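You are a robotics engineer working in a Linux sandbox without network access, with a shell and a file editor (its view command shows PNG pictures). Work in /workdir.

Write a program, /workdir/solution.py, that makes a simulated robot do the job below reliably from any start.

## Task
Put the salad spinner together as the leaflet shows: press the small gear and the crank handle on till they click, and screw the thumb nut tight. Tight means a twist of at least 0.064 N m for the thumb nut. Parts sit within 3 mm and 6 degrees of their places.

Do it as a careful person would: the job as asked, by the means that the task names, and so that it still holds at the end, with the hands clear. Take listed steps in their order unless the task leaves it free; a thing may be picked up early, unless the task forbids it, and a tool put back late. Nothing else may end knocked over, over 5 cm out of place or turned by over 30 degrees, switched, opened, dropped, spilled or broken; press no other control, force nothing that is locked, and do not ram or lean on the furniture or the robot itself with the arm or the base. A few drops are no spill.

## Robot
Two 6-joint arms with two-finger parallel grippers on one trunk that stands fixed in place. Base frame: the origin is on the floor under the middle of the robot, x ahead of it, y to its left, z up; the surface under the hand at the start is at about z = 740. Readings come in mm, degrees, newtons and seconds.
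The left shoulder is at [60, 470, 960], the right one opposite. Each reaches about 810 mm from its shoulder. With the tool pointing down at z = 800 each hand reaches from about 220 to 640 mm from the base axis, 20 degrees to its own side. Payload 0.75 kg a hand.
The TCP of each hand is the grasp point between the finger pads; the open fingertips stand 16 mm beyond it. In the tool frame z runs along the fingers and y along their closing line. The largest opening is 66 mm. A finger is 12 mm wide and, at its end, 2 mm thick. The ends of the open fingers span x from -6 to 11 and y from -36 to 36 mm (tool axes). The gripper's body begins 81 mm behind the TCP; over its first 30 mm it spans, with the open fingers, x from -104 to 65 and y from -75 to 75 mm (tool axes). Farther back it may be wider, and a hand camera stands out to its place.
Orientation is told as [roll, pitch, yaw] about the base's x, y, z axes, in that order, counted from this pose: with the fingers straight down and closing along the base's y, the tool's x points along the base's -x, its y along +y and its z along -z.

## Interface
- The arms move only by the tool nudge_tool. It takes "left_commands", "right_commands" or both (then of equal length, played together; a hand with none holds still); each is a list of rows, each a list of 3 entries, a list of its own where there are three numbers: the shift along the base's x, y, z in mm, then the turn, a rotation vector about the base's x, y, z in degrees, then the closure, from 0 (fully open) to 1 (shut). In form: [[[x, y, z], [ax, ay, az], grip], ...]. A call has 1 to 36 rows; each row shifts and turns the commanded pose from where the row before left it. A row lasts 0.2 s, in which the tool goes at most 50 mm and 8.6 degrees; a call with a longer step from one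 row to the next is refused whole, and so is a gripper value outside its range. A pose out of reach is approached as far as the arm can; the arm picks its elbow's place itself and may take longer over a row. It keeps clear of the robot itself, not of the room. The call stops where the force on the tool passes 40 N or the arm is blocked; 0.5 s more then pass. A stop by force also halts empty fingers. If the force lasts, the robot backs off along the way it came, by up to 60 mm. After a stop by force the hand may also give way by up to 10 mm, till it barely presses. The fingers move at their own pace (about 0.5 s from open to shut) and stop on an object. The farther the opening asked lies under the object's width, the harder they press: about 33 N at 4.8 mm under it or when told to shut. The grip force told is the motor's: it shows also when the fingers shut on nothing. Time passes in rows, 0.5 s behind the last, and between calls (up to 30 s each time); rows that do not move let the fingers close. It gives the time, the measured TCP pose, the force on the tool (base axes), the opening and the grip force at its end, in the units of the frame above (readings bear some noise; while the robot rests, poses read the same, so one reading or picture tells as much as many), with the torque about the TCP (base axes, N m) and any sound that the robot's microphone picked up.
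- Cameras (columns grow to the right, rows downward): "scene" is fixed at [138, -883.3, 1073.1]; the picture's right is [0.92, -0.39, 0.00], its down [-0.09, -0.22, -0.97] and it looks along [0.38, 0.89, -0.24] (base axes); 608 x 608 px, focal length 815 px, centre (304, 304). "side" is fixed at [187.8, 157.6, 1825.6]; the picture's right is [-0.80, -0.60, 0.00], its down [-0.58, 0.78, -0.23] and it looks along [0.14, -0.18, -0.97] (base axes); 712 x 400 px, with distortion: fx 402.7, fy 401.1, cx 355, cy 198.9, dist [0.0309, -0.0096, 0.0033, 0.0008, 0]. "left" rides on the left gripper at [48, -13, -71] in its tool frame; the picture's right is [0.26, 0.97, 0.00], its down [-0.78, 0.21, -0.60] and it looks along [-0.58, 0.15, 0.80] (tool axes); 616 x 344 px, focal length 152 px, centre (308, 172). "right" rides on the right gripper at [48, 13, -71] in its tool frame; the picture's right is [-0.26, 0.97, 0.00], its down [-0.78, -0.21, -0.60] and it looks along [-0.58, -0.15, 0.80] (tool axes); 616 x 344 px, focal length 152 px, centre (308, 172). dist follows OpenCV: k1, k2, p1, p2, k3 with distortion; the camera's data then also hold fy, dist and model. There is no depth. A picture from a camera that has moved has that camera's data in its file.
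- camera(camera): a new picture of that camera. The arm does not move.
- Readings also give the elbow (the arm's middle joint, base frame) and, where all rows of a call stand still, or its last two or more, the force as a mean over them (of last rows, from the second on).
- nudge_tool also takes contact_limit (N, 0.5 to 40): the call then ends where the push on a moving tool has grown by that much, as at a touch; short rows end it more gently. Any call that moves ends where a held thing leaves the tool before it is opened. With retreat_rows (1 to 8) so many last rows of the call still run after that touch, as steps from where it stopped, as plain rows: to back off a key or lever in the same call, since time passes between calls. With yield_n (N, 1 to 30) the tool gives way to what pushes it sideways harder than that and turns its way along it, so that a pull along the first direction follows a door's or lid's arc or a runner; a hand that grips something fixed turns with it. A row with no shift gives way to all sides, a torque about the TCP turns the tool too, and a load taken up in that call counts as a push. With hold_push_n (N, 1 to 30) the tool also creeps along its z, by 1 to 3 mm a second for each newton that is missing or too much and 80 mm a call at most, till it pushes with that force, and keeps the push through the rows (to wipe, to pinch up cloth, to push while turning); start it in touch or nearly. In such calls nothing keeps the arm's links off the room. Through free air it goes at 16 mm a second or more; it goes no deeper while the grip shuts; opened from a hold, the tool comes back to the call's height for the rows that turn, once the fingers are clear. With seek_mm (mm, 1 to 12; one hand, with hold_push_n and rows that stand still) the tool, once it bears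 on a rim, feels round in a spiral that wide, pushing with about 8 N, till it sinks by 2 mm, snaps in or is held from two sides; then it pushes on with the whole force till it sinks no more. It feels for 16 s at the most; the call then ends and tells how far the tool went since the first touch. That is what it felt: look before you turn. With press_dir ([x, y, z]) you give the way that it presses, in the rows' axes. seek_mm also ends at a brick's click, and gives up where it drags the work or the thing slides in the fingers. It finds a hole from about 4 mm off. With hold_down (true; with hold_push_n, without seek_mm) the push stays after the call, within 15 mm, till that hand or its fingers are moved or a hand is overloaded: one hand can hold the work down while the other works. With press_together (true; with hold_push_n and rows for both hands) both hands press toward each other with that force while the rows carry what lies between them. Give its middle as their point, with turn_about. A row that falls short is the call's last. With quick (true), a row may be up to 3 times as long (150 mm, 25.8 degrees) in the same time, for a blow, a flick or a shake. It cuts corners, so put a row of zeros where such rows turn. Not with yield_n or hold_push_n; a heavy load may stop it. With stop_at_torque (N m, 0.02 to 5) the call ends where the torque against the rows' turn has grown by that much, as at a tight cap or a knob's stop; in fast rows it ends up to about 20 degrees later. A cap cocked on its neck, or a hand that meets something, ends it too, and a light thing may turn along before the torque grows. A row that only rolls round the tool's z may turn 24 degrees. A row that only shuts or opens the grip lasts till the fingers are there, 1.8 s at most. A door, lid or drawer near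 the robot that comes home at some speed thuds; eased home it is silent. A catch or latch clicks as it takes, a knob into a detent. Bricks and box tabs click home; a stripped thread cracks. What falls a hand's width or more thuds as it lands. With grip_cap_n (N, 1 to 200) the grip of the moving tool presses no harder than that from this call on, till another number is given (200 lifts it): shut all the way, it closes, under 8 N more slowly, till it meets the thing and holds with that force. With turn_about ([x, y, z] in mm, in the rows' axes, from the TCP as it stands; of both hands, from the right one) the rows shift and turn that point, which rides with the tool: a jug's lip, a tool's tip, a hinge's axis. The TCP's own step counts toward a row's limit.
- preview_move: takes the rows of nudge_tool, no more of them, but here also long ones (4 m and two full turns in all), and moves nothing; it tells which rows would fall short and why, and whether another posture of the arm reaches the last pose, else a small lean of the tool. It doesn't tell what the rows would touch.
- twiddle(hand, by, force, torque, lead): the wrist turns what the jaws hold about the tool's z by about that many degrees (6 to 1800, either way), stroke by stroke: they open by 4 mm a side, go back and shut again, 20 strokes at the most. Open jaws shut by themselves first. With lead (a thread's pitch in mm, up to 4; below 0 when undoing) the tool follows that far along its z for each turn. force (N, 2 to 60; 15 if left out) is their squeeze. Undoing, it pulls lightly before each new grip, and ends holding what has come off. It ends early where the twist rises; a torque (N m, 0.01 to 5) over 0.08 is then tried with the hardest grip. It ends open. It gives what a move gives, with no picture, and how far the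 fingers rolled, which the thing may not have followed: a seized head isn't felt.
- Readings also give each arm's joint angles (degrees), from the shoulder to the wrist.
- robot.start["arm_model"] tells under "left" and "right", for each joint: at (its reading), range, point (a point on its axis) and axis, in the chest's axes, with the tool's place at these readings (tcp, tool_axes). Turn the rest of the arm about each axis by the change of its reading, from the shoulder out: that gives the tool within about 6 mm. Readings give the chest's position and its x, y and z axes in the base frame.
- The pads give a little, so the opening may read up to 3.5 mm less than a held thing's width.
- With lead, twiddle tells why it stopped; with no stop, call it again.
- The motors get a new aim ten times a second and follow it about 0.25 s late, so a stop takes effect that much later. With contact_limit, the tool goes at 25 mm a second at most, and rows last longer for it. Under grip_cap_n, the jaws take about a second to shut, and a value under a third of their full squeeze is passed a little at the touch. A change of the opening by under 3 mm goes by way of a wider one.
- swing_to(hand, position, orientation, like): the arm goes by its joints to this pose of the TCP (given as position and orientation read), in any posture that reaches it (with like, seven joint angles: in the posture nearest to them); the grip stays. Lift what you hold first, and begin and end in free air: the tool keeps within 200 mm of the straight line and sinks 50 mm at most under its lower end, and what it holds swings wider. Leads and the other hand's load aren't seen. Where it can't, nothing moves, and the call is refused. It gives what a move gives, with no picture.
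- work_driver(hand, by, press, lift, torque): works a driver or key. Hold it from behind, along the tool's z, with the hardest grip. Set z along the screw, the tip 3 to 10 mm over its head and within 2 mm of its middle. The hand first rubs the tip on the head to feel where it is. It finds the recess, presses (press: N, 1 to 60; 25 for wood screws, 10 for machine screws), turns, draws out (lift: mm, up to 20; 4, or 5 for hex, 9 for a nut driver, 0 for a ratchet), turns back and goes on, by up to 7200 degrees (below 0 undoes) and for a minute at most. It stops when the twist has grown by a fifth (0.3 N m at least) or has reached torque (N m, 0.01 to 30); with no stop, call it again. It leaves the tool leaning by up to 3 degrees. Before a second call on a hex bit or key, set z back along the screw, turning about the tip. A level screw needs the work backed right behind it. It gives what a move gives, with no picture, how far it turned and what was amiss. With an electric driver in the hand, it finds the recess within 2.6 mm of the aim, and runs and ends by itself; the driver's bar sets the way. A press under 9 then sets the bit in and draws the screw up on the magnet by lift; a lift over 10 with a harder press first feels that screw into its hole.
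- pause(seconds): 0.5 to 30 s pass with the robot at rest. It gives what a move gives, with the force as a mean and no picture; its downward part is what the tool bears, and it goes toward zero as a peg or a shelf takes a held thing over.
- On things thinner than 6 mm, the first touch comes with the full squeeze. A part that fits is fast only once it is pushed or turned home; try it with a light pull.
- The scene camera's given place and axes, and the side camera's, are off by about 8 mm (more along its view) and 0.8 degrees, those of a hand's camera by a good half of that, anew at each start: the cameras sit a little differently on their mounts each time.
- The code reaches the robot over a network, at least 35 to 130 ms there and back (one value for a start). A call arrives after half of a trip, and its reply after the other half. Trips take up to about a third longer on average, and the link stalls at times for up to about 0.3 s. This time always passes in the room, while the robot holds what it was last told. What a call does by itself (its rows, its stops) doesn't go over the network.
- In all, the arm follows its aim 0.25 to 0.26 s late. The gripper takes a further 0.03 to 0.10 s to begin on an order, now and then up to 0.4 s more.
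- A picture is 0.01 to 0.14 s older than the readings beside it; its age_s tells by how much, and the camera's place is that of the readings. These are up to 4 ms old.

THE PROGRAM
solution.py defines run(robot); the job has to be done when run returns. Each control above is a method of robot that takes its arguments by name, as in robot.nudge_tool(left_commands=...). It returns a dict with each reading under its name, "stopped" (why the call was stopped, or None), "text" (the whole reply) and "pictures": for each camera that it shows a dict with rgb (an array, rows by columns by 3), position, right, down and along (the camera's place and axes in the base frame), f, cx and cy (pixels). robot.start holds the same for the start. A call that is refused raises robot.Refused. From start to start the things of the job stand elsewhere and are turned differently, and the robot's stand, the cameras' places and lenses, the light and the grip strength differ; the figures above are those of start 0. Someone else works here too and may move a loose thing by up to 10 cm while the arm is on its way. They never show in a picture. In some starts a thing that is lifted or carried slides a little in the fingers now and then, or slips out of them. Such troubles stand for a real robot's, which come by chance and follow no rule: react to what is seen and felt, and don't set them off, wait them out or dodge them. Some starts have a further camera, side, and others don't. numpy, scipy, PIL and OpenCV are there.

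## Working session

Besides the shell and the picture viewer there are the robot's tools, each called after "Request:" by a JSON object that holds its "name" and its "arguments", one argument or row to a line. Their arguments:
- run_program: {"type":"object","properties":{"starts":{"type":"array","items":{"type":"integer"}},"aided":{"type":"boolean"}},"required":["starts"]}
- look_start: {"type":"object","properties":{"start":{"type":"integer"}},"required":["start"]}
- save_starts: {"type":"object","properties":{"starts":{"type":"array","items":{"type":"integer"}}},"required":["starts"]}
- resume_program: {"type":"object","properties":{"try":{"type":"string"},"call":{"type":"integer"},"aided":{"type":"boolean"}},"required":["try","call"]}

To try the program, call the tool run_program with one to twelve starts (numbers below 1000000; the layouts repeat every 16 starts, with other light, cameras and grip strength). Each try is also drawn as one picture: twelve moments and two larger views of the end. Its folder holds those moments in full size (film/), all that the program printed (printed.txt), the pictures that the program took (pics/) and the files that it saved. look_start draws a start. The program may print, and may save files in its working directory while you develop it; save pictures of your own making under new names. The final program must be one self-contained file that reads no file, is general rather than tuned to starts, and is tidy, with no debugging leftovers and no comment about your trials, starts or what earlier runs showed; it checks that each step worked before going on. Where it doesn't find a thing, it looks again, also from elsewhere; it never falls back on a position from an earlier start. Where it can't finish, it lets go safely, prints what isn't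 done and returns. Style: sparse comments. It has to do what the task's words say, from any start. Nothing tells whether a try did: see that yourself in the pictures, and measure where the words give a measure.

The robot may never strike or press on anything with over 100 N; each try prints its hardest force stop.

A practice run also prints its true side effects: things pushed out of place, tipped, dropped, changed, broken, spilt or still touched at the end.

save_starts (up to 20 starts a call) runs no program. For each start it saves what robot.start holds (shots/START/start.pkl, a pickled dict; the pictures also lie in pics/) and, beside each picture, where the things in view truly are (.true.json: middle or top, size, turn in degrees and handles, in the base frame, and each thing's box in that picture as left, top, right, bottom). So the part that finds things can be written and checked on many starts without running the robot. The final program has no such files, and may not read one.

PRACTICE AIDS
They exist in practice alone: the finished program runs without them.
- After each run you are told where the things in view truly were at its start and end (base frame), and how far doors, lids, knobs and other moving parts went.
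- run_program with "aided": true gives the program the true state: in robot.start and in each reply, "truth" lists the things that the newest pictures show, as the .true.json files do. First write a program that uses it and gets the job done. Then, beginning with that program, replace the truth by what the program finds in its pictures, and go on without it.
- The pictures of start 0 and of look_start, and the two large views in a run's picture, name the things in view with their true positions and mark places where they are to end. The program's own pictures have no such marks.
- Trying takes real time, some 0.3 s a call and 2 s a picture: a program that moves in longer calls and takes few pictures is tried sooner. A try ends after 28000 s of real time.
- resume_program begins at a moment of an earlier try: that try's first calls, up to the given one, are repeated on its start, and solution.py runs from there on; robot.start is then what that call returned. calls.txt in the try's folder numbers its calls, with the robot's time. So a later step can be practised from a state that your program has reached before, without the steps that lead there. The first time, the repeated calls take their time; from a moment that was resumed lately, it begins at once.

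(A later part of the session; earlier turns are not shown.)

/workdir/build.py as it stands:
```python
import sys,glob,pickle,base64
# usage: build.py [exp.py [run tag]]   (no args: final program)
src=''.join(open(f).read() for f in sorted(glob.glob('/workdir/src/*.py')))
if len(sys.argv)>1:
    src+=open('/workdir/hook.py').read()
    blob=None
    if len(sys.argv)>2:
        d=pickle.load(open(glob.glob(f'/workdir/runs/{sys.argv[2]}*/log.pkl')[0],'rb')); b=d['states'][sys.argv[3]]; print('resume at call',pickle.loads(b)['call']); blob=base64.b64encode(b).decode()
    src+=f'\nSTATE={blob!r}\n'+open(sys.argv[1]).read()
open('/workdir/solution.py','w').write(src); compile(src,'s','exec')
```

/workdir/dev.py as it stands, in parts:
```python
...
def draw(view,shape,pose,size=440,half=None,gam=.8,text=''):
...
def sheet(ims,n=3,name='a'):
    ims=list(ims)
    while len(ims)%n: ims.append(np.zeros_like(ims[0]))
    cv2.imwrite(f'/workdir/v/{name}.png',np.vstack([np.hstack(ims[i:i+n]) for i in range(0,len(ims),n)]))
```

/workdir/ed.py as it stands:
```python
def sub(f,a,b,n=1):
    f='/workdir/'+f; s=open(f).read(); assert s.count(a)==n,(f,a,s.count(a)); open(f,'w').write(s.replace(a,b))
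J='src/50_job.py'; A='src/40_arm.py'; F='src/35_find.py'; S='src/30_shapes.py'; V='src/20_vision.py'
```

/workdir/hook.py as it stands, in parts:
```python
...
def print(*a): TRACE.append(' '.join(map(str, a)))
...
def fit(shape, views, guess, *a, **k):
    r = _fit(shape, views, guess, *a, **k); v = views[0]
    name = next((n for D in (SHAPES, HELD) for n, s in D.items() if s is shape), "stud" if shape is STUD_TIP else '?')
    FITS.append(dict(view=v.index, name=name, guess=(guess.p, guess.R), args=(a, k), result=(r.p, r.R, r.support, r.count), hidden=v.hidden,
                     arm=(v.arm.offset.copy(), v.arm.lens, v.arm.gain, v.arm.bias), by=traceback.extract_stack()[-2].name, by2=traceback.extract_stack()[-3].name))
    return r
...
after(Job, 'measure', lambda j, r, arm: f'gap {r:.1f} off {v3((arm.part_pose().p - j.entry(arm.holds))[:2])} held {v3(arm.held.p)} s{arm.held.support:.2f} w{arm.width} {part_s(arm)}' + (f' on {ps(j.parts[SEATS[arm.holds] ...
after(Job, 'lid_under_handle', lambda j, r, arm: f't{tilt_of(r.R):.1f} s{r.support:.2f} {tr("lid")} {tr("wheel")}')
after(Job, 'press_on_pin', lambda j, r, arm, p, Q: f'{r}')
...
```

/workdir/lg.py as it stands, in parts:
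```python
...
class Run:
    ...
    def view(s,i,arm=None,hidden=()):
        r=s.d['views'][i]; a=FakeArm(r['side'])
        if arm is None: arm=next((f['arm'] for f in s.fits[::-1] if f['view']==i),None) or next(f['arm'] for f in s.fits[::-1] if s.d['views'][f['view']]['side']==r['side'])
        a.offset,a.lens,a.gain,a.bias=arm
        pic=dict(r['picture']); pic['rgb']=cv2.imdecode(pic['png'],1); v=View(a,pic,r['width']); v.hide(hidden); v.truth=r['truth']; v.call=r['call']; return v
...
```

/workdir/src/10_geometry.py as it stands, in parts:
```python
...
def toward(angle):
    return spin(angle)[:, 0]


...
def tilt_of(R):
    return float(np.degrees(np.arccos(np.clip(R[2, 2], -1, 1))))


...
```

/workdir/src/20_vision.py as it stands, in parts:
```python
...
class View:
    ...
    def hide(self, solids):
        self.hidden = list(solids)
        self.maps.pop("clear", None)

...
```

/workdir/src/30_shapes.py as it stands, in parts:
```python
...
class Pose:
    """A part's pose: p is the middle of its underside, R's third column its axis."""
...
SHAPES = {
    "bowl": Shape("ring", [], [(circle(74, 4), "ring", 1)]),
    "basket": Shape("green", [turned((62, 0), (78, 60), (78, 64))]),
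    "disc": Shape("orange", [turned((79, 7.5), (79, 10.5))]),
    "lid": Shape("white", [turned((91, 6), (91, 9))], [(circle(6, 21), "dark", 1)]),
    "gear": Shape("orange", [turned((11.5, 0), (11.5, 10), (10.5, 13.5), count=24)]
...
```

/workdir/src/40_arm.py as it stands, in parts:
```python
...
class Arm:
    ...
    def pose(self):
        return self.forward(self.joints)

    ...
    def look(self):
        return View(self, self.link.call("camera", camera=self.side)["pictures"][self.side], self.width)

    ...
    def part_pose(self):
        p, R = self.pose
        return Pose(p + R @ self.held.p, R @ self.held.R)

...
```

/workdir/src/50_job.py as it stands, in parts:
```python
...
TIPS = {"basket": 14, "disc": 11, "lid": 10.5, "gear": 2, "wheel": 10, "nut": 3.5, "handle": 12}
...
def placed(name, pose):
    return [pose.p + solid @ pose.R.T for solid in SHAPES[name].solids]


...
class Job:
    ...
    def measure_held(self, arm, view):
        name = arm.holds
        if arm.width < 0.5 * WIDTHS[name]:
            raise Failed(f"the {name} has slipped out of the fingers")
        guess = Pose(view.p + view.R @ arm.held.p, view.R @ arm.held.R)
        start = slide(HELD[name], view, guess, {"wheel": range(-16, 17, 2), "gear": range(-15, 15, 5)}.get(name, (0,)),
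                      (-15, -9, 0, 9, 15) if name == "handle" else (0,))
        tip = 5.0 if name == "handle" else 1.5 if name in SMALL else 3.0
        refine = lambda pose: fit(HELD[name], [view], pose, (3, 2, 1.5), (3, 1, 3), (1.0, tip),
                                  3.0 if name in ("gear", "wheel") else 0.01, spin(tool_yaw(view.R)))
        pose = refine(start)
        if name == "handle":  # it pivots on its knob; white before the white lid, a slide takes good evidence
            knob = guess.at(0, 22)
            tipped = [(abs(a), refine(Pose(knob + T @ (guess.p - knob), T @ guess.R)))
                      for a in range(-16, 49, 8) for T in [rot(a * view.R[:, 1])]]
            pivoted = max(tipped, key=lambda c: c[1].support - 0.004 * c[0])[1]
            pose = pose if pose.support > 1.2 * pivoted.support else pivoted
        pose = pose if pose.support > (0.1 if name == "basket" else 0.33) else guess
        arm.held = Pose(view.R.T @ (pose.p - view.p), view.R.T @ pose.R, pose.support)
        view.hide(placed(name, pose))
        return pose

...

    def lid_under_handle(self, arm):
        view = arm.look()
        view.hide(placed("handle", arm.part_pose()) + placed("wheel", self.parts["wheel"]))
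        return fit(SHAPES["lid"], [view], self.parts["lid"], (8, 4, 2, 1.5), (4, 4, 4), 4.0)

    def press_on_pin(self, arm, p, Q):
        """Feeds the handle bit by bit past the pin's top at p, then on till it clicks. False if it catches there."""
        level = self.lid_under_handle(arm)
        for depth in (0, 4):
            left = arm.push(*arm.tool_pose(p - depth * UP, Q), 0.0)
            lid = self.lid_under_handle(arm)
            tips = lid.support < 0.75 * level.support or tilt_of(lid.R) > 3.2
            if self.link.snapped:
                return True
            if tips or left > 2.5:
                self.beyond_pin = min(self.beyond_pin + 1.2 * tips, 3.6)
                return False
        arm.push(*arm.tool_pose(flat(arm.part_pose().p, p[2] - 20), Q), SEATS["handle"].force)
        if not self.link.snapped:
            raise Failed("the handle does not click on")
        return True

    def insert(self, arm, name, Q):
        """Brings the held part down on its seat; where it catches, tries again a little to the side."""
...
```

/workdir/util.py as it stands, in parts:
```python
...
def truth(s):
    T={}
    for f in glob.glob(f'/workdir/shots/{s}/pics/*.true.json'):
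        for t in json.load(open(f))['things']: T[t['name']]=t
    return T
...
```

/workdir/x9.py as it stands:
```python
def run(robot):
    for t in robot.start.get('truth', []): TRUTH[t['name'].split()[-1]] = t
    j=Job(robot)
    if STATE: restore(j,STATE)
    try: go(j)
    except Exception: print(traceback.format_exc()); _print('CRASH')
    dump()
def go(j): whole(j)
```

View /workdir/v/a.png

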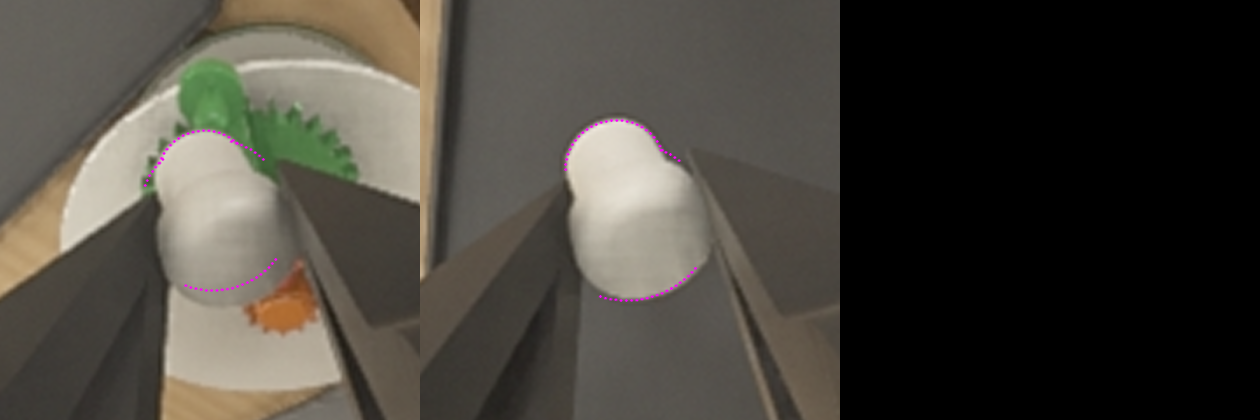

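```bash
cd /workdir; for s in 74 75 66 69; do echo == $s; awk '/== 9/{f=1} f' runs/044_start$s/trace.txt | cut -c1-200 | sed -n 4,12p; done; grep -h lid_under runs/044*/trace.txt | awk '{print $3,$4}' | paste -sd' '
```

```text
== 74
 385 measure: gap 37.3 off -2.6,1.0 held 3.1,0.3,26.3 s0.71 w22.6 (327.2,-38.7,897.5 y17 t0.5) T(317,-41 z895 y-37 t0) F-1 on (371.6,-13.7,838.2 y-148 t0.0 s0.73/40)
 388 measure: gap 23.3 off -0.4,-0.5 held 3.2,0.4,26.0 s0.97 w22.6 (329.5,-40.5,884.0 y18 t0.1) T(319,-42 z881 y-37 t0) F2 on (371.8,-13.9,838.9 y-148 t0.5 s0.88/50)
 391 dip: (330.1,-39.3,877.7 y18 t0.1) T(319,-42 z874 y-37 t2) F5
 392 lid_under_handle: t3.2 s0.51 T(397,17 z820 y-138 t0) T(351,-23 z839 y-148 t2)
 395 push: 0.0 (330.3,-38.4,872.9 y18 t0.1) T(320,-41 z869 y-37 t8) F-2
 396 lid_under_handle: t3.2 s0.50 T(397,17 z820 y-138 t0) T(352,-22 z841 y-149 t0)
 396 press_on_pin: False
 398 measure: gap 34.2 off 3.1,1.5 held 5.7,0.6,25.4 s0.78 w22.6 (330.6,-38.6,894.6 y18 t5.2) T(321,-39 z890 y-37 t8) F-4 on (370.6,-13.3,838.9 y-148 t0.7 s0.77/47)
 401 measure: gap 22.4 off -0.3,-1.1 held 5.8,0.6,25.7 s0.93 w22.6 (327.8,-41.3,882.7 y18 t1.9) T(318,-43 z879 y-37 t3) F0 on (371.6,-13.1,839.3 y-148 t1.4 s0.75/40)
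== 75
 369 measure: gap 49.1 off -2.1,-1.7 held 4.3,0.6,27.9 s0.80 w22.2 (281.4,-89.7,910.0 y21 t1.4) T(283,-88 z908 y-129 t2) F0 on (323.8,-59.6,839.1 y-145 t0.3 s0.91/59)
 373 measure: gap 24.4 off -0.6,-1.6 held 4.6,0.7,27.0 s0.97 w22.2 (282.7,-89.5,885.0 y20 t0.3) T(284,-86 z882 y-129 t2) F1 on (323.7,-59.5,839.2 y-145 t0.4 s0.83/49)
 379 dip: (282.8,-88.2,877.3 y21 t0.4) T(284,-85 z874 y-128 t2) F5
 380 lid_under_handle: t0.3 s0.93 T(359,-22 z819 y-135 t0) T(315,-64 z839 y-144 t2)
 382 push: 0.0 (283.1,-87.0,873.8 y20 t0.3) T(285,-84 z870 y-129 t5) F-1
 383 lid_under_handle: t0.5 s0.69 T(359,-22 z820 y-135 t0) T(315,-63 z841 y-145 t0)
 383 press_on_pin: False
 385 measure: gap 33.6 off 0.5,-0.4 held 5.6,0.8,27.1 s0.83 w22.2 (282.7,-87.4,894.2 y20 t3.6) T(285,-84 z891 y-129 t5) F-4 on (324.1,-58.7,839.1 y-146 t0.4 s0.87/47)
 388 measure: gap 23.0 off 0.6,0.4 held 5.5,0.7,27.5 s0.90 w22.2 (281.7,-87.3,883.6 y21 t0.5) T(283,-84 z881 y-129 t2) F3 on (323.3,-59.0,839.3 y-146 t1.0 s0.70/38)
== 66
 397 measure: gap 42.7 off -1.9,-3.6 held 9.2,0.6,18.2 s0.61 w22.0 (310.5,-66.6,905.7 y12 t6.5) T(309,-62 z896 y-91 t0) F-1 on (333.2,-17.8,841.9 y-115 t0.9 s0.93/51)
 401 measure: gap 20.6 off -0.2,1.2 held 6.9,0.9,22.2 s0.91 w22.0 (312.6,-62.0,882.8 y12 t1.5) T(310,-59 z875 y-90 t7) F1 on (332.7,-17.5,841.2 y-114 t1.3 s0.92/57)
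 403 dip: (312.7,-63.1,877.9 y12 t1.7) T(310,-60 z870 y-90 t7) F2
 404 lid_under_handle: t0.3 s1.00 T(351,29 z820 y-117 t0) T(324,-25 z840 y-112 t0)
 405 push: 0.0 (312.3,-64.2,878.0 y12 t1.9) T(310,-60 z870 y-90 t8) F-2
 406 lid_under_handle: t0.1 s1.00 T(351,28 z820 y-117 t0) T(324,-26 z840 y-112 t0)
 408 push: 0.0 (312.3,-65.0,869.0 y12 t1.0) T(310,-61 z861 y-91 t6) F0
 409 lid_under_handle: t0.3 s1.00 T(350,28 z820 y-117 t0) T(324,-26 z839 y-112 t1)
   [412] heard: snap
== 69
 417 measure: gap 34.3 off -0.8,-3.5 held 2.6,-0.6,27.1 s0.72 w22.4 (334.4,-64.5,896.2 y-28 t4.5) T(322,-61 z895 y152 t3) F-1 on (371.5,-28.0,839.8 y-138 t0.2 s0.92/33)
 420 measure: gap 26.0 off -2.4,1.5 held 2.6,-0.6,26.6 s0.95 w22.4 (332.9,-60.0,888.6 y-28 t1.4) T(320,-58 z886 y151 t4) F1 on (371.9,-28.6,840.0 y-138 t0.3 s0.87/40)
 424 dip: (336.2,-60.8,876.3 y-28 t1.5) T(323,-59 z874 y152 t5) F4
 425 lid_under_handle: t0.6 s0.90 T(395,9 z820 y-135 t0) T(352,-33 z839 y-137 t2)
 426 push: 0.0 (335.9,-60.9,875.3 y-28 t1.4) T(323,-59 z873 y152 t5) F1
 427 lid_under_handle: t0.7 s0.76 T(395,9 z820 y-135 t0) T(352,-33 z841 y-137 t0)
 429 push: 0.0 (336.3,-65.1,869.3 y-28 t0.6) T(324,-63 z867 y151 t3) F-1
 430 lid_under_handle: t0.5 s0.76 T(394,8 z820 y-134 t0) T(352,-35 z839 y-134 t1)
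   [431] heard: snap
t1.9 s0.71 t1.6 s0.71 t1.6 s0.70 t0.3 s1.00 t0.1 s1.00 t0.3 s1.00 t1.2 s0.95 t0.9 s0.90 t0.8 s0.95 t0.5 s0.94 t0.5 s0.91 t0.4 s0.93 t0.6 s0.90 t0.7 s0.76 t0.5 s0.76 t0.2 s0.89 t0.4 s0.79 t0.4 s0.81 t0.4 s0.95 t0.3 s0.91 t0.6 s0.93 t0.3 s0.77 t0.4 s0.76 t0.3 s0.73 t0.1 s0.94 t0.7 s0.85 t8.2 s0.73 t0.2 s0.91 t0.1 s0.81 t0.2 s0.76 t3.2 s0.51 t3.2 s0.50 t0.3 s0.69 t0.5 s0.70 t0.6 s0.71 t0.3 s0.93 t0.5 s0.69 t0.4 s0.89 t0.5 s0.90 t0.5 s0.90 t0.7 s0.91 t0.7 s0.89 t0.6 s0.83
```

```bash
cd /workdir; awk '/== 9/{f=1} f' runs/044_start66/trace.txt | cut -c1-200 | sed -n 2,3p; cat > t51.py <<'E'
from lg import *
r=Run('044_start66')
i=[k for k,v in enumerate(r.d['views']) if 394<v['call']<402]
ims=[]
for k in i:
    fs=[f for f in r.fits if f['view']==k and f['name']=='handle']
    v=r.view(k,fs[0]['arm'])
    print(k,r.d['views'][k]['call'],r.d['views'][k]['truth']['handle']['tilt'])
    for f in fs: print('  ',round(tilt_of(f['guess'][1])),v.R.T@(f['guess'][0]-v.p),'->',round(tilt_of(f['result'][1])),v.R.T@(f['result'][0]-v.p),round(f['result'][2],2),f['result'][3])
    for f in (fs[0],fs[3],max(fs[1:],key=lambda f:f['result'][2])):
        ims.append(draw(v,SHAPES['handle'],Pose(*f['result'][:2]),420,half=45))
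sheet(ims,3)
E
python3 t51.py
```

```text
 385 inspect: wheel (332.8,-17.6,841.0 y-114 t0.3 s0.71/178) T(324,-25 z841 y-114 t0)
 394 pick: handle (294.2,-223.1,740.3 y-0 t0.1 s0.93/52) r lean0 q6 -0 str346 w22.0 held 5.6,0.0,27.9 T(290,-223 z766 y-103 t0)
67 397 0
   6 [ 9.51 -0.   19.37] -> 6 [ 9.22  0.62 18.16] 0.61 30
   16 [-0.45  0.   27.08] -> 15 [-0.94  0.1  26.81] 0.13 5
   8 [ 2.55 -0.   27.7 ] -> 2 [ 5.63  0.39 25.84] 0.36 15
   0 [ 5.62 -0.   27.89] -> 2 [ 5.62  0.23 26.87] 0.45 20
   8 [ 8.68 -0.   27.66] -> 8 [ 7.15 -0.35 26.67] 0.39 18
   16 [11.67 -0.   27.  ] -> 17 [10.59  0.14 26.16] 0.17 8
   24 [14.55 -0.   25.93] -> 24 [14.4   0.27 26.8 ] 0.09 5
   32 [17.25 -0.   24.48] -> 32 [15.91  0.13 22.79] 0.15 8
   40 [19.72  0.   22.66] -> 41 [19.05  0.3  22.51] 0.07 4
   48 [21.92 -0.   20.51] -> 48 [21.6   0.3  19.64] 0.05 3
68 401 7
   1 [ 5.22  0.62 24.16] -> 6 [ 6.    0.54 25.29] 1.0 43
   15 [ 3.29  0.62 16.64] -> 15 [ 2.74  1.75 19.25] 0.45 20
   7 [ 6.21  0.62 17.61] -> 3 [ 7.71  1.19 19.48] 0.69 34
   1 [ 9.22  0.62 18.16] -> 2 [ 6.93  0.94 22.18] 0.91 40
   9 [12.29  0.62 18.29] -> 4 [ 8.9   0.59 20.45] 0.45 22
   17 [15.35  0.62 17.99] -> 19 [14.25  1.44 20.75] 0.38 21
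   25 [18.33  0.62 17.26] -> 27 [17.44  1.19 18.88] 0.31 18
   33 [21.18  0.62 16.13] -> 33 [20.17  0.99 16.64] 0.27 17
   41 [23.85  0.62 14.61] -> 40 [22.81  0.86 14.09] 0.21 14
   49 [26.28  0.62 12.74] -> 47 [25.11  0.98 12.04] 0.13 9
```

View /workdir/v/a.png

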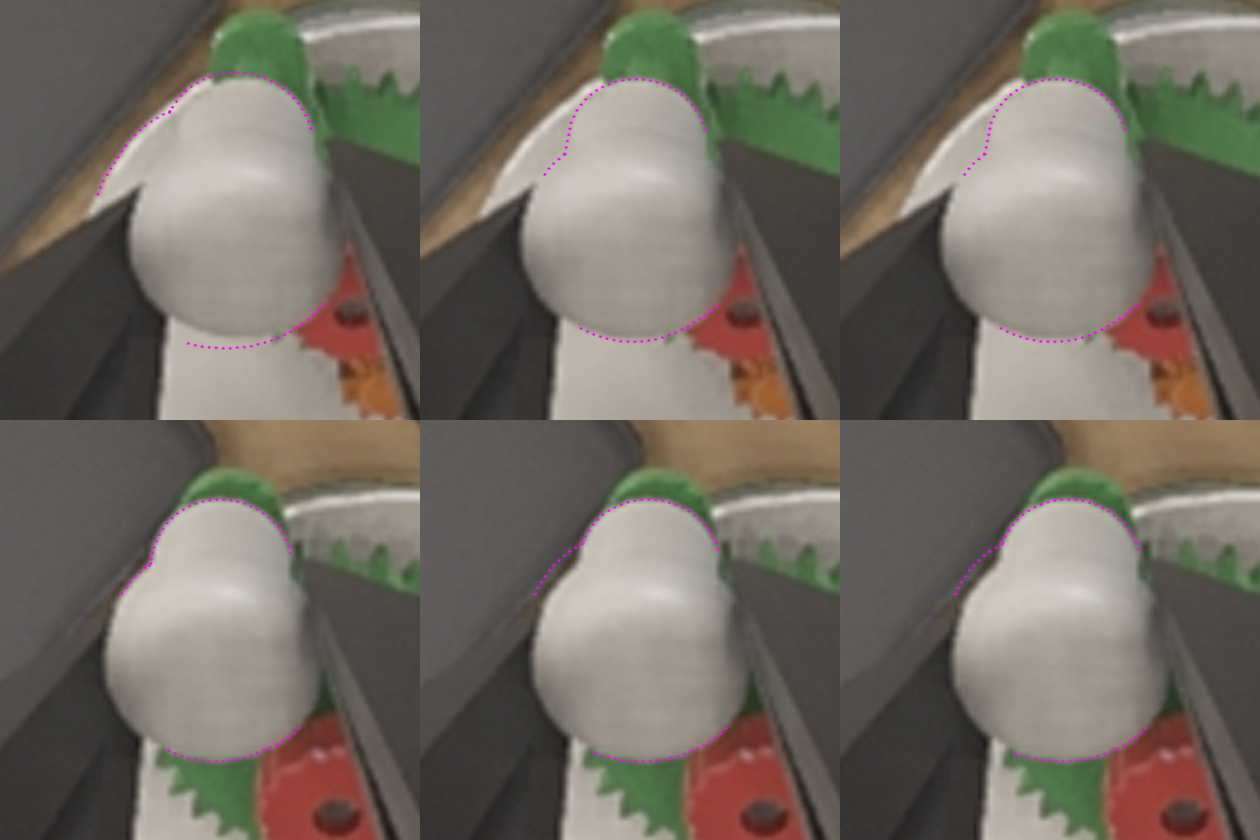

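```bash
cd /workdir; cat > t55.py <<'E'
from lg import *
import os
for d in sorted(glob.glob('runs/04[234]*')):
    r=Run(os.path.basename(d)); views=sorted({f['view'] for f in r.fits if f['name']=='handle' and f['by']=='<lambda>'})
    for k in views:
        fs=[f for f in r.fits if f['view']==k and f['name']=='handle' and f['by']=='<lambda>']
        if len(fs)!=10: continue
        s=fs[0]['result'][2]; pv=max(zip(range(-16,49,8),fs[1:]),key=lambda c:c[1]['result'][2]-0.004*abs(c[0]))[1]; p=pv['result'][2]
        old=s>1.2*p; new=1.1-s<0.6*(1.1-p)
        if old or new: print(d,r.d['views'][k]['call'],'T',r.d['views'][k]['truth']['handle']['tilt'],'slide %.2f t%.0f piv %.2f t%.0f'%(s,tilt_of(fs[0]['result'][1]),p,tilt_of(pv['result'][1])),old,new)
E
python3 t55.py
```

```text
runs/044_start66 397 T 0 slide 0.61 t6 piv 0.45 t2 True False
runs/044_start66 401 T 7 slide 1.00 t6 piv 0.91 t2 False True
runs/044_start71 387 T 13 slide 0.45 t18 piv 0.23 t1 True False
runs/044_start71 391 T 16 slide 0.87 t6 piv 0.56 t7 True True
```

```bash
cd /workdir; cat > /tmp/e.py <<'E'
import sys; sys.path.insert(0,'/workdir')
from ed import *
sub(J,'pose = pose if pose.support > 1.2 * pivoted.support else pivoted','pose = pose if 1.1 - pose.support < 0.6 * (1.1 - pivoted.support) else pivoted')
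sub(J,'''    def lid_under_handle(self, arm):
        view = arm.look()
        view.hide(placed("handle", arm.part_pose()) + placed("wheel", self.parts["wheel"]))
        return fit(SHAPES["lid"], [view], self.parts["lid"], (8, 4, 2, 1.5), (4, 4, 4), 4.0)
''','''    def lid_under_handle(self, arm, lid):
        view = arm.look()
        view.hide(placed("handle", arm.part_pose()) + placed("wheel", self.parts["wheel"]))
        guesses = [Pose(lid.p + shift, lid.R) for shift in [0] + [5 * toward(a) for a in range(0, 360, 90)]]
        return max((fit(SHAPES["lid"], [view], guess, (8, 4, 2, 1.5), (4, 4, 4), 4.0) for guess in guesses),
                   key=lambda pose: pose.support)
''')
sub(J,'level = self.lid_under_handle(arm)','level = self.lid_under_handle(arm, self.parts["lid"])')
sub(J,'lid = self.lid_under_handle(arm)','lid = self.lid_under_handle(arm, level)')
sub(J,'lid.support < 0.75 * level.support','lid.support < 0.7 * level.support')
sub('hook.py',"'lid_under_handle', lambda j, r, arm:","'lid_under_handle', lambda j, r, arm, lid:")
E
python3 /tmp/e.py; cat > t56.py <<'E'
from lg import *
import os
for d in sorted(glob.glob('runs/04[0-4]*')):
    r=Run(os.path.basename(d)); last=-99; out=d[5:]
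    for f in r.fits:
        if f['by'] in('lid_under_handle','catches_on_pin'):
            v=r.view(f['view'],f['arm'],f['hidden'])
            first=v.call-last>5 or f['by']=='catches_on_pin'; last=v.call
            lid=Pose(*f['guess']) if first else level
            gs=[Pose(lid.p + shift, lid.R) for shift in [0] + [5 * toward(a) for a in range(0, 360, 90)]]
            b=max((fit(SHAPES["lid"], [v], g, (8, 4, 2, 1.5), (4, 4, 4), 4.0) for g in gs),key=lambda p:p.support)
            if first: level=b; out+='\n    '
            out+=' | T%d t%.1f s%.2f%s'%(v.truth['lid']['tilt'],tilt_of(b.R),b.support,' TIPS' if not first and (b.support<0.7*level.support or tilt_of(b.R)>3.2) else '')
    print(out)
E
python3 t56.py
```

```text
040_start64
     | T11 t1.9 s0.46
     | T11 t1.9 s0.58
041_start64
     | T1 t0.7 s0.93 | T5 t5.5 s0.83 TIPS
     | T0 t0.4 s0.85 | T11 t4.2 s0.57 TIPS
     | T0 t0.3 s0.73 | T9 t1.5 s0.49 TIPS
     | T0 t0.4 s0.68 | T1 t0.7 s0.73 | T0 t0.3 s0.72 | T0 t0.3 s0.72
     | T0 t0.1 s0.82 | T0 t0.3 s0.84 | T0 t0.1 s0.81 | T0 t0.1 s0.77
     | T0 t0.1 s0.85 | T0 t0.1 s0.81 | T0 t0.2 s0.78 | T0 t0.1 s0.78
042_start64
     | T0 t0.4 s0.91 | T2 t2.3 s0.87
     | T0 t0.2 s0.84 | T19 t3.9 s0.46 TIPS
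     | T0 t0.5 s0.95 | T0 t0.4 s0.93 | T0 t0.2 s0.93
043_start64
     | T0 t0.9 s0.91 | T2 t2.0 s0.89 | T2 t2.6 s0.84
     | T1 t0.8 s0.91 | T4 t4.8 s0.91 TIPS
     | T0 t2.2 s0.43 | T0 t0.2 s0.62 | T0 t0.2 s0.61
044_start65
     | T0 t1.9 s0.71 | T0 t0.4 s0.87 | T0 t0.3 s0.84
044_start66
     | T0 t0.3 s1.00 | T0 t0.2 s1.00 | T0 t0.5 s1.00
044_start67
     | T0 t1.2 s0.95 | T0 t0.5 s0.93 | T0 t0.3 s1.00
044_start68
     | T0 t0.5 s0.94 | T0 t0.5 s0.92 | T0 t0.4 s0.92
044_start69
     | T0 t0.6 s0.90 | T0 t0.6 s0.76 | T0 t0.4 s0.76
044_start70
     | T0 t0.2 s0.89 | T0 t0.4 s0.80 | T0 t0.5 s0.81
044_start71
     | T0 t0.3 s0.95 | T0 t0.4 s0.93 | T0 t0.5 s0.93
044_start72
     | T0 t0.3 s0.77 | T0 t0.5 s0.77 | T0 t0.3 s0.76
044_start73
     | T0 t0.1 s0.94 | T1 t0.8 s0.85 | T7 t8.2 s0.72 TIPS
     | T0 t0.2 s0.91 | T0 t0.1 s0.81 | T0 t0.1 s0.77
044_start74
     | T0 t0.4 s0.79 | T0 t0.6 s0.78
     | T0 t0.3 s0.69 | T0 t0.5 s0.70 | T0 t0.6 s0.70
044_start75
     | T0 t0.2 s0.94 | T0 t0.3 s0.97
     | T0 t0.3 s0.90 | T0 t0.5 s0.90 | T0 t0.4 s0.90
044_start77
     | T0 t0.5 s0.91 | T0 t0.5 s0.90 | T0 t0.4 s0.87
```

```bash
cd /workdir; python3 build.py x9.py; cp -r src /tmp/src_044; cat sm.py
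```

```text
import sys,glob,re
# short summary of runs: sm.py 031
for d in sorted(glob.glob(f'/workdir/runs/{sys.argv[1]}*/')):
    print('#####',d); L=open((glob.glob(d+'trace.txt') or [d+'printed.txt'])[0]).read().splitlines(); dips=0
    for l in L:
        if ' dip:' in l: dips+=1
        if l.startswith('=='): print(l.split()[1]+'@'+l.split()[4]+'/'+str(dips),end=' '); dips=0
        if re.search(r'Trouble|BLOCKED.*,\d\d+\.\d$|MOVED|search|NOT DONE|Traceback|Error|heard: (?!snap)|stopped(?!.*torque)|False',l): print('\n',l[:170])
    print()
```

Request:
{"name": "run_program", "arguments": {
  "starts": [76,78,79,80,81,82,83,84,85,86,87,88],
  "aided": true
}}

```text
start 76: the program ran to its end; ended at 514 s after 406 calls; force stops 0; side effects: none; picture: runs/045_start76/film.png
truly, at the start (base frame, mm): spinner bowl middle [576.0, -24.0, 783.0], turned 75.0 degrees; spinner basket middle [411.0, 311.0, 776.0], turned -84.0 degrees; drive disc middle [575.0, 223.0, 766.0], turned -84.0 degrees; spinner lid middle [572.0, -279.0, 772.0], turned 64.0 degrees; crank wheel middle [395.0, -375.0, 762.0], turned -90.0 degrees; small gear middle [349.0, 4.0, 747.0], turned -31.0 degrees; thumb nut middle [298.0, -390.0, 747.0], turned 70.0 degrees; crank handle middle [297.0, -229.0, 755.0], turned -166.0 degrees; black parts tray middle [490.0, -305.0, 746.0], turned -90.0 degrees; grey parts tray middle [491.0, 269.0, 746.0], turned -84.0 degrees
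truly, at the end (base frame, mm): spinner bowl middle [370.0, 7.0, 783.0], turned 78.0 degrees; spinner basket middle [370.0, 6.0, 781.0], turned -112.0 degrees; drive disc middle [370.0, 6.0, 829.0], turned -107.0 degrees; spinner lid middle [370.0, 6.0, 847.0], turned -139.0 degrees; crank wheel middle [324.0, -33.0, 859.0], turned -139.0 degrees; small gear middle [370.0, 6.0, 848.0], turned -29.0 degrees; thumb nut middle [331.0, -27.0, 870.0], turned 93.0 degrees; crank handle middle [296.0, -59.0, 878.0], turned -123.0 degrees; black parts tray middle [490.0, -305.0, 746.0], turned -90.0 degrees; grey parts tray middle [491.0, 269.0, 746.0], turned -84.0 degrees; green napkin middle [497.0, -636.0, 758.0]
['Trouble: the left arm was stopped on its way.']

start 78: the program ran to its end; ended at 495 s after 411 calls; force stops 0; side effects: none; picture: runs/045_start78/film.png
truly, at the start (base frame, mm): spinner bowl middle [486.0, 50.0, 783.0], turned -173.0 degrees; spinner basket middle [475.0, 373.0, 776.0], turned -84.0 degrees; drive disc middle [638.0, 285.0, 766.0], turned -84.0 degrees; spinner lid middle [606.0, -231.0, 771.0], turned -85.0 degrees; crank wheel middle [445.0, -325.0, 762.0], turned -90.0 degrees; small gear middle [446.0, -80.0, 747.0], turned 88.0 degrees; thumb nut middle [349.0, -287.0, 747.0], turned 167.0 degrees; crank handle middle [491.0, -450.0, 755.0], turned -14.0 degrees; grey parts tray middle [555.0, 331.0, 746.0], turned -84.0 degrees; black parts tray middle [540.0, -255.0, 746.0], turned -90.0 degrees
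truly, at the end (base frame, mm): spinner bowl middle [411.0, 14.0, 783.0], turned -173.0 degrees; spinner basket middle [412.0, 14.0, 781.0], turned -123.0 degrees; drive disc middle [412.0, 14.0, 829.0], turned -111.0 degrees; spinner lid middle [413.0, 15.0, 847.0], turned -134.0 degrees; crank wheel middle [371.0, -28.0, 859.0], turned -137.0 degrees; small gear middle [412.0, 14.0, 848.0], turned 70.0 degrees; thumb nut middle [377.0, -22.0, 870.0], turned -171.0 degrees; crank handle middle [342.0, -54.0, 878.0], turned 43.0 degrees; black parts tray middle [540.0, -255.0, 746.0], turned -90.0 degrees; grey parts tray middle [555.0, 331.0, 746.0], turned -84.0 degrees; green napkin middle [547.0, -586.0, 758.0]
['Trouble: the right arm was stopped on its way.']

start 79: the program ran to its end; ended at 510 s after 391 calls; force stops 0; side effects: none; picture: runs/045_start79/film.png
truly, at the start (base frame, mm): spinner bowl middle [512.0, 53.0, 783.0], turned 179.0 degrees; spinner basket middle [375.0, 384.0, 776.0], turned -96.0 degrees; drive disc middle [516.0, 264.0, 766.0], turned -96.0 degrees; spinner lid middle [491.0, -213.0, 771.0], turned -87.0 degrees; crank wheel middle [332.0, -299.0, 762.0], turned -51.0 degrees; small gear middle [510.0, -364.0, 751.0], turned 119.0 degrees; thumb nut middle [269.0, 54.0, 747.0], turned -4.0 degrees; crank handle middle [417.0, -396.0, 759.0], turned 115.0 degrees; black parts tray middle [432.0, -262.0, 746.0], turned -87.0 degrees; grey parts tray middle [444.0, 326.0, 746.0], turned -96.0 degrees
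truly, at the end (base frame, mm): spinner bowl middle [370.0, -12.0, 783.0], turned 167.0 degrees; spinner basket middle [370.0, -13.0, 781.0], turned -150.0 degrees; drive disc middle [370.0, -12.0, 829.0], turned -139.0 degrees; spinner lid middle [369.0, -12.0, 847.0], turned -146.0 degrees; crank wheel middle [319.0, -45.0, 859.0], turned -150.0 degrees; small gear middle [370.0, -12.0, 848.0], turned 152.0 degrees; thumb nut middle [327.0, -40.0, 870.0], turned -38.0 degrees; crank handle middle [286.0, -64.0, 878.0], turned 163.0 degrees; grey parts tray middle [444.0, 326.0, 746.0], turned -96.0 degrees; black parts tray middle [432.0, -262.0, 746.0], turned -87.0 degrees; green napkin middle [448.0, -586.0, 758.0]
[]

start 80: the program ran to its end; ended at 562 s after 431 calls; force stops 0; side effects: none; picture: runs/045_start80/film.png
truly, at the start (base frame, mm): spinner bowl middle [516.0, -26.0, 783.0], turned 6.0 degrees; spinner basket middle [367.0, 336.0, 776.0], turned -89.0 degrees; drive disc middle [521.0, 232.0, 766.0], turned -89.0 degrees; spinner lid middle [497.0, -257.0, 771.0], turned -91.0 degrees; crank wheel middle [304.0, -365.0, 762.0], turned 93.0 degrees; small gear middle [381.0, 18.0, 747.0], turned -8.0 degrees; thumb nut middle [266.0, 21.0, 747.0], turned -18.0 degrees; crank handle middle [389.0, -103.0, 755.0], turned -173.0 degrees; grey parts tray middle [443.0, 286.0, 746.0], turned -89.0 degrees; black parts tray middle [434.0, -301.0, 746.0], turned -91.0 degrees
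truly, at the end (base frame, mm): spinner bowl middle [372.0, -2.0, 783.0], turned 5.0 degrees; spinner basket middle [373.0, -2.0, 781.0], turned -122.0 degrees; drive disc middle [372.0, -3.0, 829.0], turned -122.0 degrees; spinner lid middle [373.0, -3.0, 847.0], turned -130.0 degrees; crank wheel middle [334.0, -49.0, 859.0], turned -134.0 degrees; small gear middle [372.0, -3.0, 848.0], turned 50.0 degrees; thumb nut middle [340.0, -42.0, 870.0], turned -22.0 degrees; crank handle middle [307.0, -76.0, 878.0], turned -169.0 degrees; black parts tray middle [434.0, -300.0, 746.0], turned -91.0 degrees; grey parts tray middle [443.0, 286.0, 746.0], turned -89.0 degrees; green napkin middle [447.0, -636.0, 758.0]
[]

start 81: the program ran to its end; ended at 518 s after 399 calls; force stops 0; side effects: none; picture: runs/045_start81/film.png
truly, at the start (base frame, mm): spinner bowl middle [465.0, 35.0, 783.0], turned -90.0 degrees; spinner basket middle [353.0, 382.0, 776.0], turned -89.0 degrees; drive disc middle [508.0, 280.0, 766.0], turned -89.0 degrees; spinner lid middle [502.0, -210.0, 771.0], turned -90.0 degrees; crank wheel middle [320.0, -308.0, 762.0], turned 27.0 degrees; small gear middle [314.0, -216.0, 751.0], turned -148.0 degrees; thumb nut middle [330.0, -71.0, 747.0], turned -135.0 degrees; crank handle middle [391.0, -416.0, 755.0], turned -20.0 degrees; black parts tray middle [440.0, -255.0, 746.0], turned -90.0 degrees; grey parts tray middle [429.0, 334.0, 746.0], turned -89.0 degrees
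truly, at the end (base frame, mm): spinner bowl middle [371.0, -5.0, 783.0], turned -91.0 degrees; spinner basket middle [372.0, -5.0, 781.0], turned -132.0 degrees; drive disc middle [372.0, -4.0, 829.0], turned -126.0 degrees; spinner lid middle [372.0, -5.0, 847.0], turned -138.0 degrees; crank wheel middle [327.0, -45.0, 859.0], turned -137.0 degrees; small gear middle [372.0, -4.0, 848.0], turned 150.0 degrees; thumb nut middle [334.0, -39.0, 870.0], turned -149.0 degrees; crank handle middle [299.0, -71.0, 878.0], turned 30.0 degrees; grey parts tray middle [429.0, 334.0, 746.0], turned -89.0 degrees; black parts tray middle [440.0, -255.0, 746.0], turned -90.0 degrees; green napkin middle [447.0, -586.0, 758.0]
[]

start 82: the program ran to its end; ended at 536 s after 409 calls; force stops 0; side effects: none; picture: runs/045_start82/film.png
truly, at the start (base frame, mm): spinner bowl middle [555.0, 84.0, 783.0], turned -99.0 degrees; spinner basket middle [423.0, 420.0, 776.0], turned -88.0 degrees; drive disc middle [580.0, 321.0, 766.0], turned -88.0 degrees; spinner lid middle [552.0, -160.0, 771.0], turned -90.0 degrees; crank wheel middle [388.0, -316.0, 762.0], turned -17.0 degrees; small gear middle [364.0, 28.0, 747.0], turned -134.0 degrees; thumb nut middle [291.0, -64.0, 747.0], turned 3.0 degrees; crank handle middle [290.0, -222.0, 755.0], turned -102.0 degrees; black parts tray middle [490.0, -205.0, 746.0], turned -90.0 degrees
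truly, at the end (base frame, mm): spinner bowl middle [352.0, 34.0, 783.0], turned -96.0 degrees; spinner basket middle [352.0, 34.0, 781.0], turned -126.0 degrees; drive disc middle [353.0, 35.0, 829.0], turned -126.0 degrees; spinner lid middle [353.0, 36.0, 847.0], turned -127.0 degrees; crank wheel middle [316.0, -12.0, 859.0], turned -132.0 degrees; small gear middle [353.0, 35.0, 848.0], turned -128.0 degrees; thumb nut middle [323.0, -5.0, 870.0], turned 8.0 degrees; crank handle middle [291.0, -40.0, 878.0], turned -88.0 degrees; grey parts tray middle [500.0, 373.0, 746.0], turned -88.0 degrees; black parts tray middle [490.0, -205.0, 746.0], turned -90.0 degrees; green napkin middle [498.0, -536.0, 758.0]
[]

start 83: the program ran to its end; ended at 567 s after 428 calls; force stops 0; side effects: none; picture: runs/045_start83/film.png
truly, at the start (base frame, mm): spinner bowl middle [445.0, 73.0, 783.0], turned -105.0 degrees; spinner basket middle [426.0, 444.0, 776.0], turned -98.0 degrees; drive disc middle [562.0, 318.0, 766.0], turned -98.0 degrees; spinner lid middle [552.0, -160.0, 771.0], turned -90.0 degrees; crank wheel middle [377.0, -289.0, 762.0], turned 84.0 degrees; small gear middle [423.0, -117.0, 751.0], turned 126.0 degrees; thumb nut middle [516.0, -333.0, 751.0], turned -117.0 degrees; crank handle middle [560.0, -287.0, 759.0], turned 79.0 degrees; black parts tray middle [490.0, -205.0, 746.0], turned -90.0 degrees; grey parts tray middle [493.0, 384.0, 746.0], turned -98.0 degrees
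truly, at the end (base frame, mm): spinner bowl middle [414.0, 33.0, 783.0], turned -106.0 degrees; spinner basket middle [414.0, 33.0, 781.0], turned -151.0 degrees; drive disc middle [413.0, 33.0, 829.0], turned -136.0 degrees; spinner lid middle [413.0, 32.0, 847.0], turned -139.0 degrees; crank wheel middle [367.0, -8.0, 859.0], turned -142.0 degrees; small gear middle [413.0, 33.0, 848.0], turned -137.0 degrees; thumb nut middle [375.0, -2.0, 870.0], turned -163.0 degrees; crank handle middle [337.0, -31.0, 878.0], turned 117.0 degrees; grey parts tray middle [493.0, 384.0, 746.0], turned -98.0 degrees; black parts tray middle [489.0, -205.0, 746.0], turned -90.0 degrees; green napkin middle [498.0, -536.0, 758.0]
['Trouble: the right arm was stopped on its way.', 'Trouble: the nut is not on the stud.']

start 84: the program ran to its end; ended at 469 s after 383 calls; force stops 0; side effects: none; picture: runs/045_start84/film.png
truly, at the start (base frame, mm): spinner bowl middle [420.0, -29.0, 783.0], turned 83.0 degrees; spinner basket middle [429.0, 288.0, 776.0], turned -89.0 degrees; drive disc middle [584.0, 187.0, 766.0], turned -89.0 degrees; spinner lid middle [552.0, -310.0, 771.0], turned -90.0 degrees; crank wheel middle [372.0, -429.0, 762.0], turned 149.0 degrees; small gear middle [306.0, -170.0, 747.0], turned -55.0 degrees; thumb nut middle [422.0, -301.0, 751.0], turned -22.0 degrees; crank handle middle [334.0, -263.0, 759.0], turned -91.0 degrees; black parts tray middle [490.0, -355.0, 746.0], turned -90.0 degrees; grey parts tray middle [505.0, 240.0, 746.0], turned -89.0 degrees
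truly, at the end (base frame, mm): spinner bowl middle [364.0, -5.0, 783.0], turned 83.0 degrees; spinner basket middle [364.0, -6.0, 781.0], turned -113.0 degrees; drive disc middle [364.0, -6.0, 829.0], turned -120.0 degrees; spinner lid middle [364.0, -6.0, 847.0], turned -125.0 degrees; crank wheel middle [329.0, -54.0, 859.0], turned -127.0 degrees; small gear middle [364.0, -6.0, 848.0], turned 38.0 degrees; thumb nut middle [335.0, -47.0, 870.0], turned 9.0 degrees; crank handle middle [306.0, -85.0, 878.0], turned -100.0 degrees; black parts tray middle [490.0, -355.0, 746.0], turned -90.0 degrees; grey parts tray middle [505.0, 240.0, 746.0], turned -89.0 degrees
[]

start 85: the program ran to its end; ended at 591 s after 442 calls; force stops 0; side effects: none; picture: runs/045_start85/film.png
truly, at the start (base frame, mm): spinner bowl middle [515.0, -15.0, 783.0], turned -90.0 degrees; spinner basket middle [440.0, 305.0, 776.0], turned -93.0 degrees; drive disc middle [586.0, 192.0, 766.0], turned -93.0 degrees; spinner lid middle [552.0, -260.0, 771.0], turned -90.0 degrees; crank wheel middle [382.0, -359.0, 762.0], turned -7.0 degrees; small gear middle [365.0, 42.0, 747.0], turned 97.0 degrees; thumb nut middle [377.0, -127.0, 747.0], turned 94.0 degrees; crank handle middle [333.0, -274.0, 759.0], turned 179.0 degrees; black parts tray middle [490.0, -305.0, 746.0], turned -90.0 degrees; grey parts tray middle [511.0, 251.0, 746.0], turned -93.0 degrees
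truly, at the end (base frame, mm): spinner bowl middle [387.0, 10.0, 783.0], turned -90.0 degrees; spinner basket middle [388.0, 10.0, 781.0], turned -125.0 degrees; drive disc middle [389.0, 11.0, 829.0], turned -67.0 degrees; spinner lid middle [389.0, 11.0, 847.0], turned -126.0 degrees; crank wheel middle [384.0, -398.0, 753.0], turned 138.0 degrees; small gear middle [389.0, 11.0, 848.0], turned 95.0 degrees; thumb nut middle [478.0, -413.0, 751.0], turned 35.0 degrees; crank handle middle [335.0, -272.0, 759.0], turned 179.0 degrees; black parts tray middle [492.0, -304.0, 746.0], turned -90.0 degrees; grey parts tray middle [511.0, 251.0, 746.0], turned -93.0 degrees; green napkin middle [497.0, -636.0, 758.0]
['Trouble: the left arm was stopped on its way.', 'Trouble: the right arm was stopped on its way.', 'Trouble: the wheel is nowhere to be seen.', 'Trouble: the wheel is nowhere to be seen.', 'Trouble: the wheel is nowhere to be seen.', 'Trouble: the wheel is nowhere to be seen.', 'Trouble: the wheel is nowhere to be seen.', 'NOT DONE put the crank wheel on']

start 86: the program ran to its end; ended at 589 s after 459 calls; force stops 0; side effects: none; picture: runs/045_start86/film.png
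truly, at the start (base frame, mm): spinner bowl middle [438.0, 41.0, 783.0], turned -95.0 degrees; spinner basket middle [481.0, 384.0, 776.0], turned -93.0 degrees; drive disc middle [628.0, 270.0, 766.0], turned -93.0 degrees; spinner lid middle [612.0, -194.0, 772.0], turned -179.0 degrees; crank wheel middle [548.0, -439.0, 759.0], turned 70.0 degrees; small gear middle [413.0, -134.0, 751.0], turned 110.0 degrees; thumb nut middle [470.0, -276.0, 751.0], turned 93.0 degrees; crank handle middle [489.0, -140.0, 759.0], turned 122.0 degrees; grey parts tray middle [553.0, 330.0, 746.0], turned -93.0 degrees; black parts tray middle [544.0, -255.0, 746.0], turned -90.0 degrees
truly, at the end (base frame, mm): spinner bowl middle [440.0, 18.0, 783.0], turned -93.0 degrees; spinner basket middle [440.0, 17.0, 781.0], turned -123.0 degrees; drive disc middle [440.0, 19.0, 829.0], turned -123.0 degrees; spinner lid middle [441.0, 19.0, 847.0], turned -126.0 degrees; crank wheel middle [405.0, -29.0, 859.0], turned -130.0 degrees; small gear middle [440.0, 19.0, 848.0], turned 170.0 degrees; thumb nut middle [411.0, -22.0, 870.0], turned 108.0 degrees; crank handle middle [380.0, -58.0, 878.0], turned 125.0 degrees; black parts tray middle [548.0, -251.0, 746.0], turned -91.0 degrees; grey parts tray middle [553.0, 330.0, 746.0], turned -93.0 degrees; green napkin middle [547.0, -586.0, 758.0]
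['Trouble: the left arm was stopped on its way.', 'Trouble: the right arm was stopped on its way.']

start 87: the program ran to its end; ended at 628 s after 449 calls; force stops 0; side effects: none; picture: runs/045_start87/film.png
truly, at the start (base frame, mm): spinner bowl middle [519.0, 131.0, 783.0], turned -84.0 degrees; spinner basket middle [428.0, 493.0, 776.0], turned -93.0 degrees; drive disc middle [575.0, 379.0, 766.0], turned -93.0 degrees; spinner lid middle [553.0, -98.0, 771.0], turned -92.0 degrees; crank wheel middle [390.0, -200.0, 762.0], turned 84.0 degrees; small gear middle [320.0, 231.0, 747.0], turned -152.0 degrees; thumb nut middle [346.0, -80.0, 751.0], turned 165.0 degrees; crank handle middle [604.0, -217.0, 759.0], turned 73.0 degrees; black parts tray middle [490.0, -141.0, 746.0], turned -92.0 degrees; grey parts tray middle [500.0, 439.0, 746.0], turned -93.0 degrees
truly, at the end (base frame, mm): spinner bowl middle [374.0, 89.0, 783.0], turned -87.0 degrees; spinner basket middle [374.0, 88.0, 781.0], turned -146.0 degrees; drive disc middle [374.0, 88.0, 829.0], turned -139.0 degrees; spinner lid middle [375.0, 88.0, 847.0], turned -121.0 degrees; crank wheel middle [344.0, 37.0, 859.0], turned -121.0 degrees; small gear middle [374.0, 88.0, 848.0], turned -163.0 degrees; thumb nut middle [349.0, 44.0, 870.0], turned -131.0 degrees; crank handle middle [324.0, 4.0, 878.0], turned 108.0 degrees; grey parts tray middle [500.0, 439.0, 746.0], turned -93.0 degrees; black parts tray middle [490.0, -141.0, 746.0], turned -92.0 degrees; green napkin middle [497.0, -486.0, 758.0]
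['Trouble: the nut could not be gripped.', 'Trouble: the nut could not be gripped.']

start 88: the program ran to its end; ended at 464 s after 387 calls; force stops 0; side effects: none; picture: runs/045_start88/film.png
truly, at the start (base frame, mm): spinner bowl middle [522.0, -18.0, 783.0], turned -84.0 degrees; spinner basket middle [434.0, 330.0, 776.0], turned -91.0 degrees; drive disc middle [585.0, 223.0, 766.0], turned -91.0 degrees; spinner lid middle [540.0, -243.0, 771.0], turned -86.0 degrees; crank wheel middle [370.0, -371.0, 762.0], turned -131.0 degrees; small gear middle [370.0, 37.0, 747.0], turned 30.0 degrees; thumb nut middle [547.0, -378.0, 751.0], turned -62.0 degrees; crank handle middle [477.0, -377.0, 759.0], turned -174.0 degrees; black parts tray middle [481.0, -291.0, 746.0], turned -86.0 degrees; grey parts tray middle [508.0, 279.0, 746.0], turned -91.0 degrees
truly, at the end (base frame, mm): spinner bowl middle [416.0, 6.0, 783.0], turned -87.0 degrees; spinner basket middle [416.0, 6.0, 781.0], turned -122.0 degrees; drive disc middle [416.0, 6.0, 829.0], turned -124.0 degrees; spinner lid middle [415.0, 6.0, 847.0], turned -138.0 degrees; crank wheel middle [371.0, -34.0, 859.0], turned -136.0 degrees; small gear middle [416.0, 6.0, 848.0], turned 50.0 degrees; thumb nut middle [377.0, -28.0, 870.0], turned -31.0 degrees; crank handle middle [343.0, -61.0, 878.0], turned -132.0 degrees; black parts tray middle [481.0, -291.0, 746.0], turned -86.0 degrees; grey parts tray middle [508.0, 279.0, 746.0], turned -91.0 degrees; green napkin middle [497.0, -636.0, 758.0]
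[]
```

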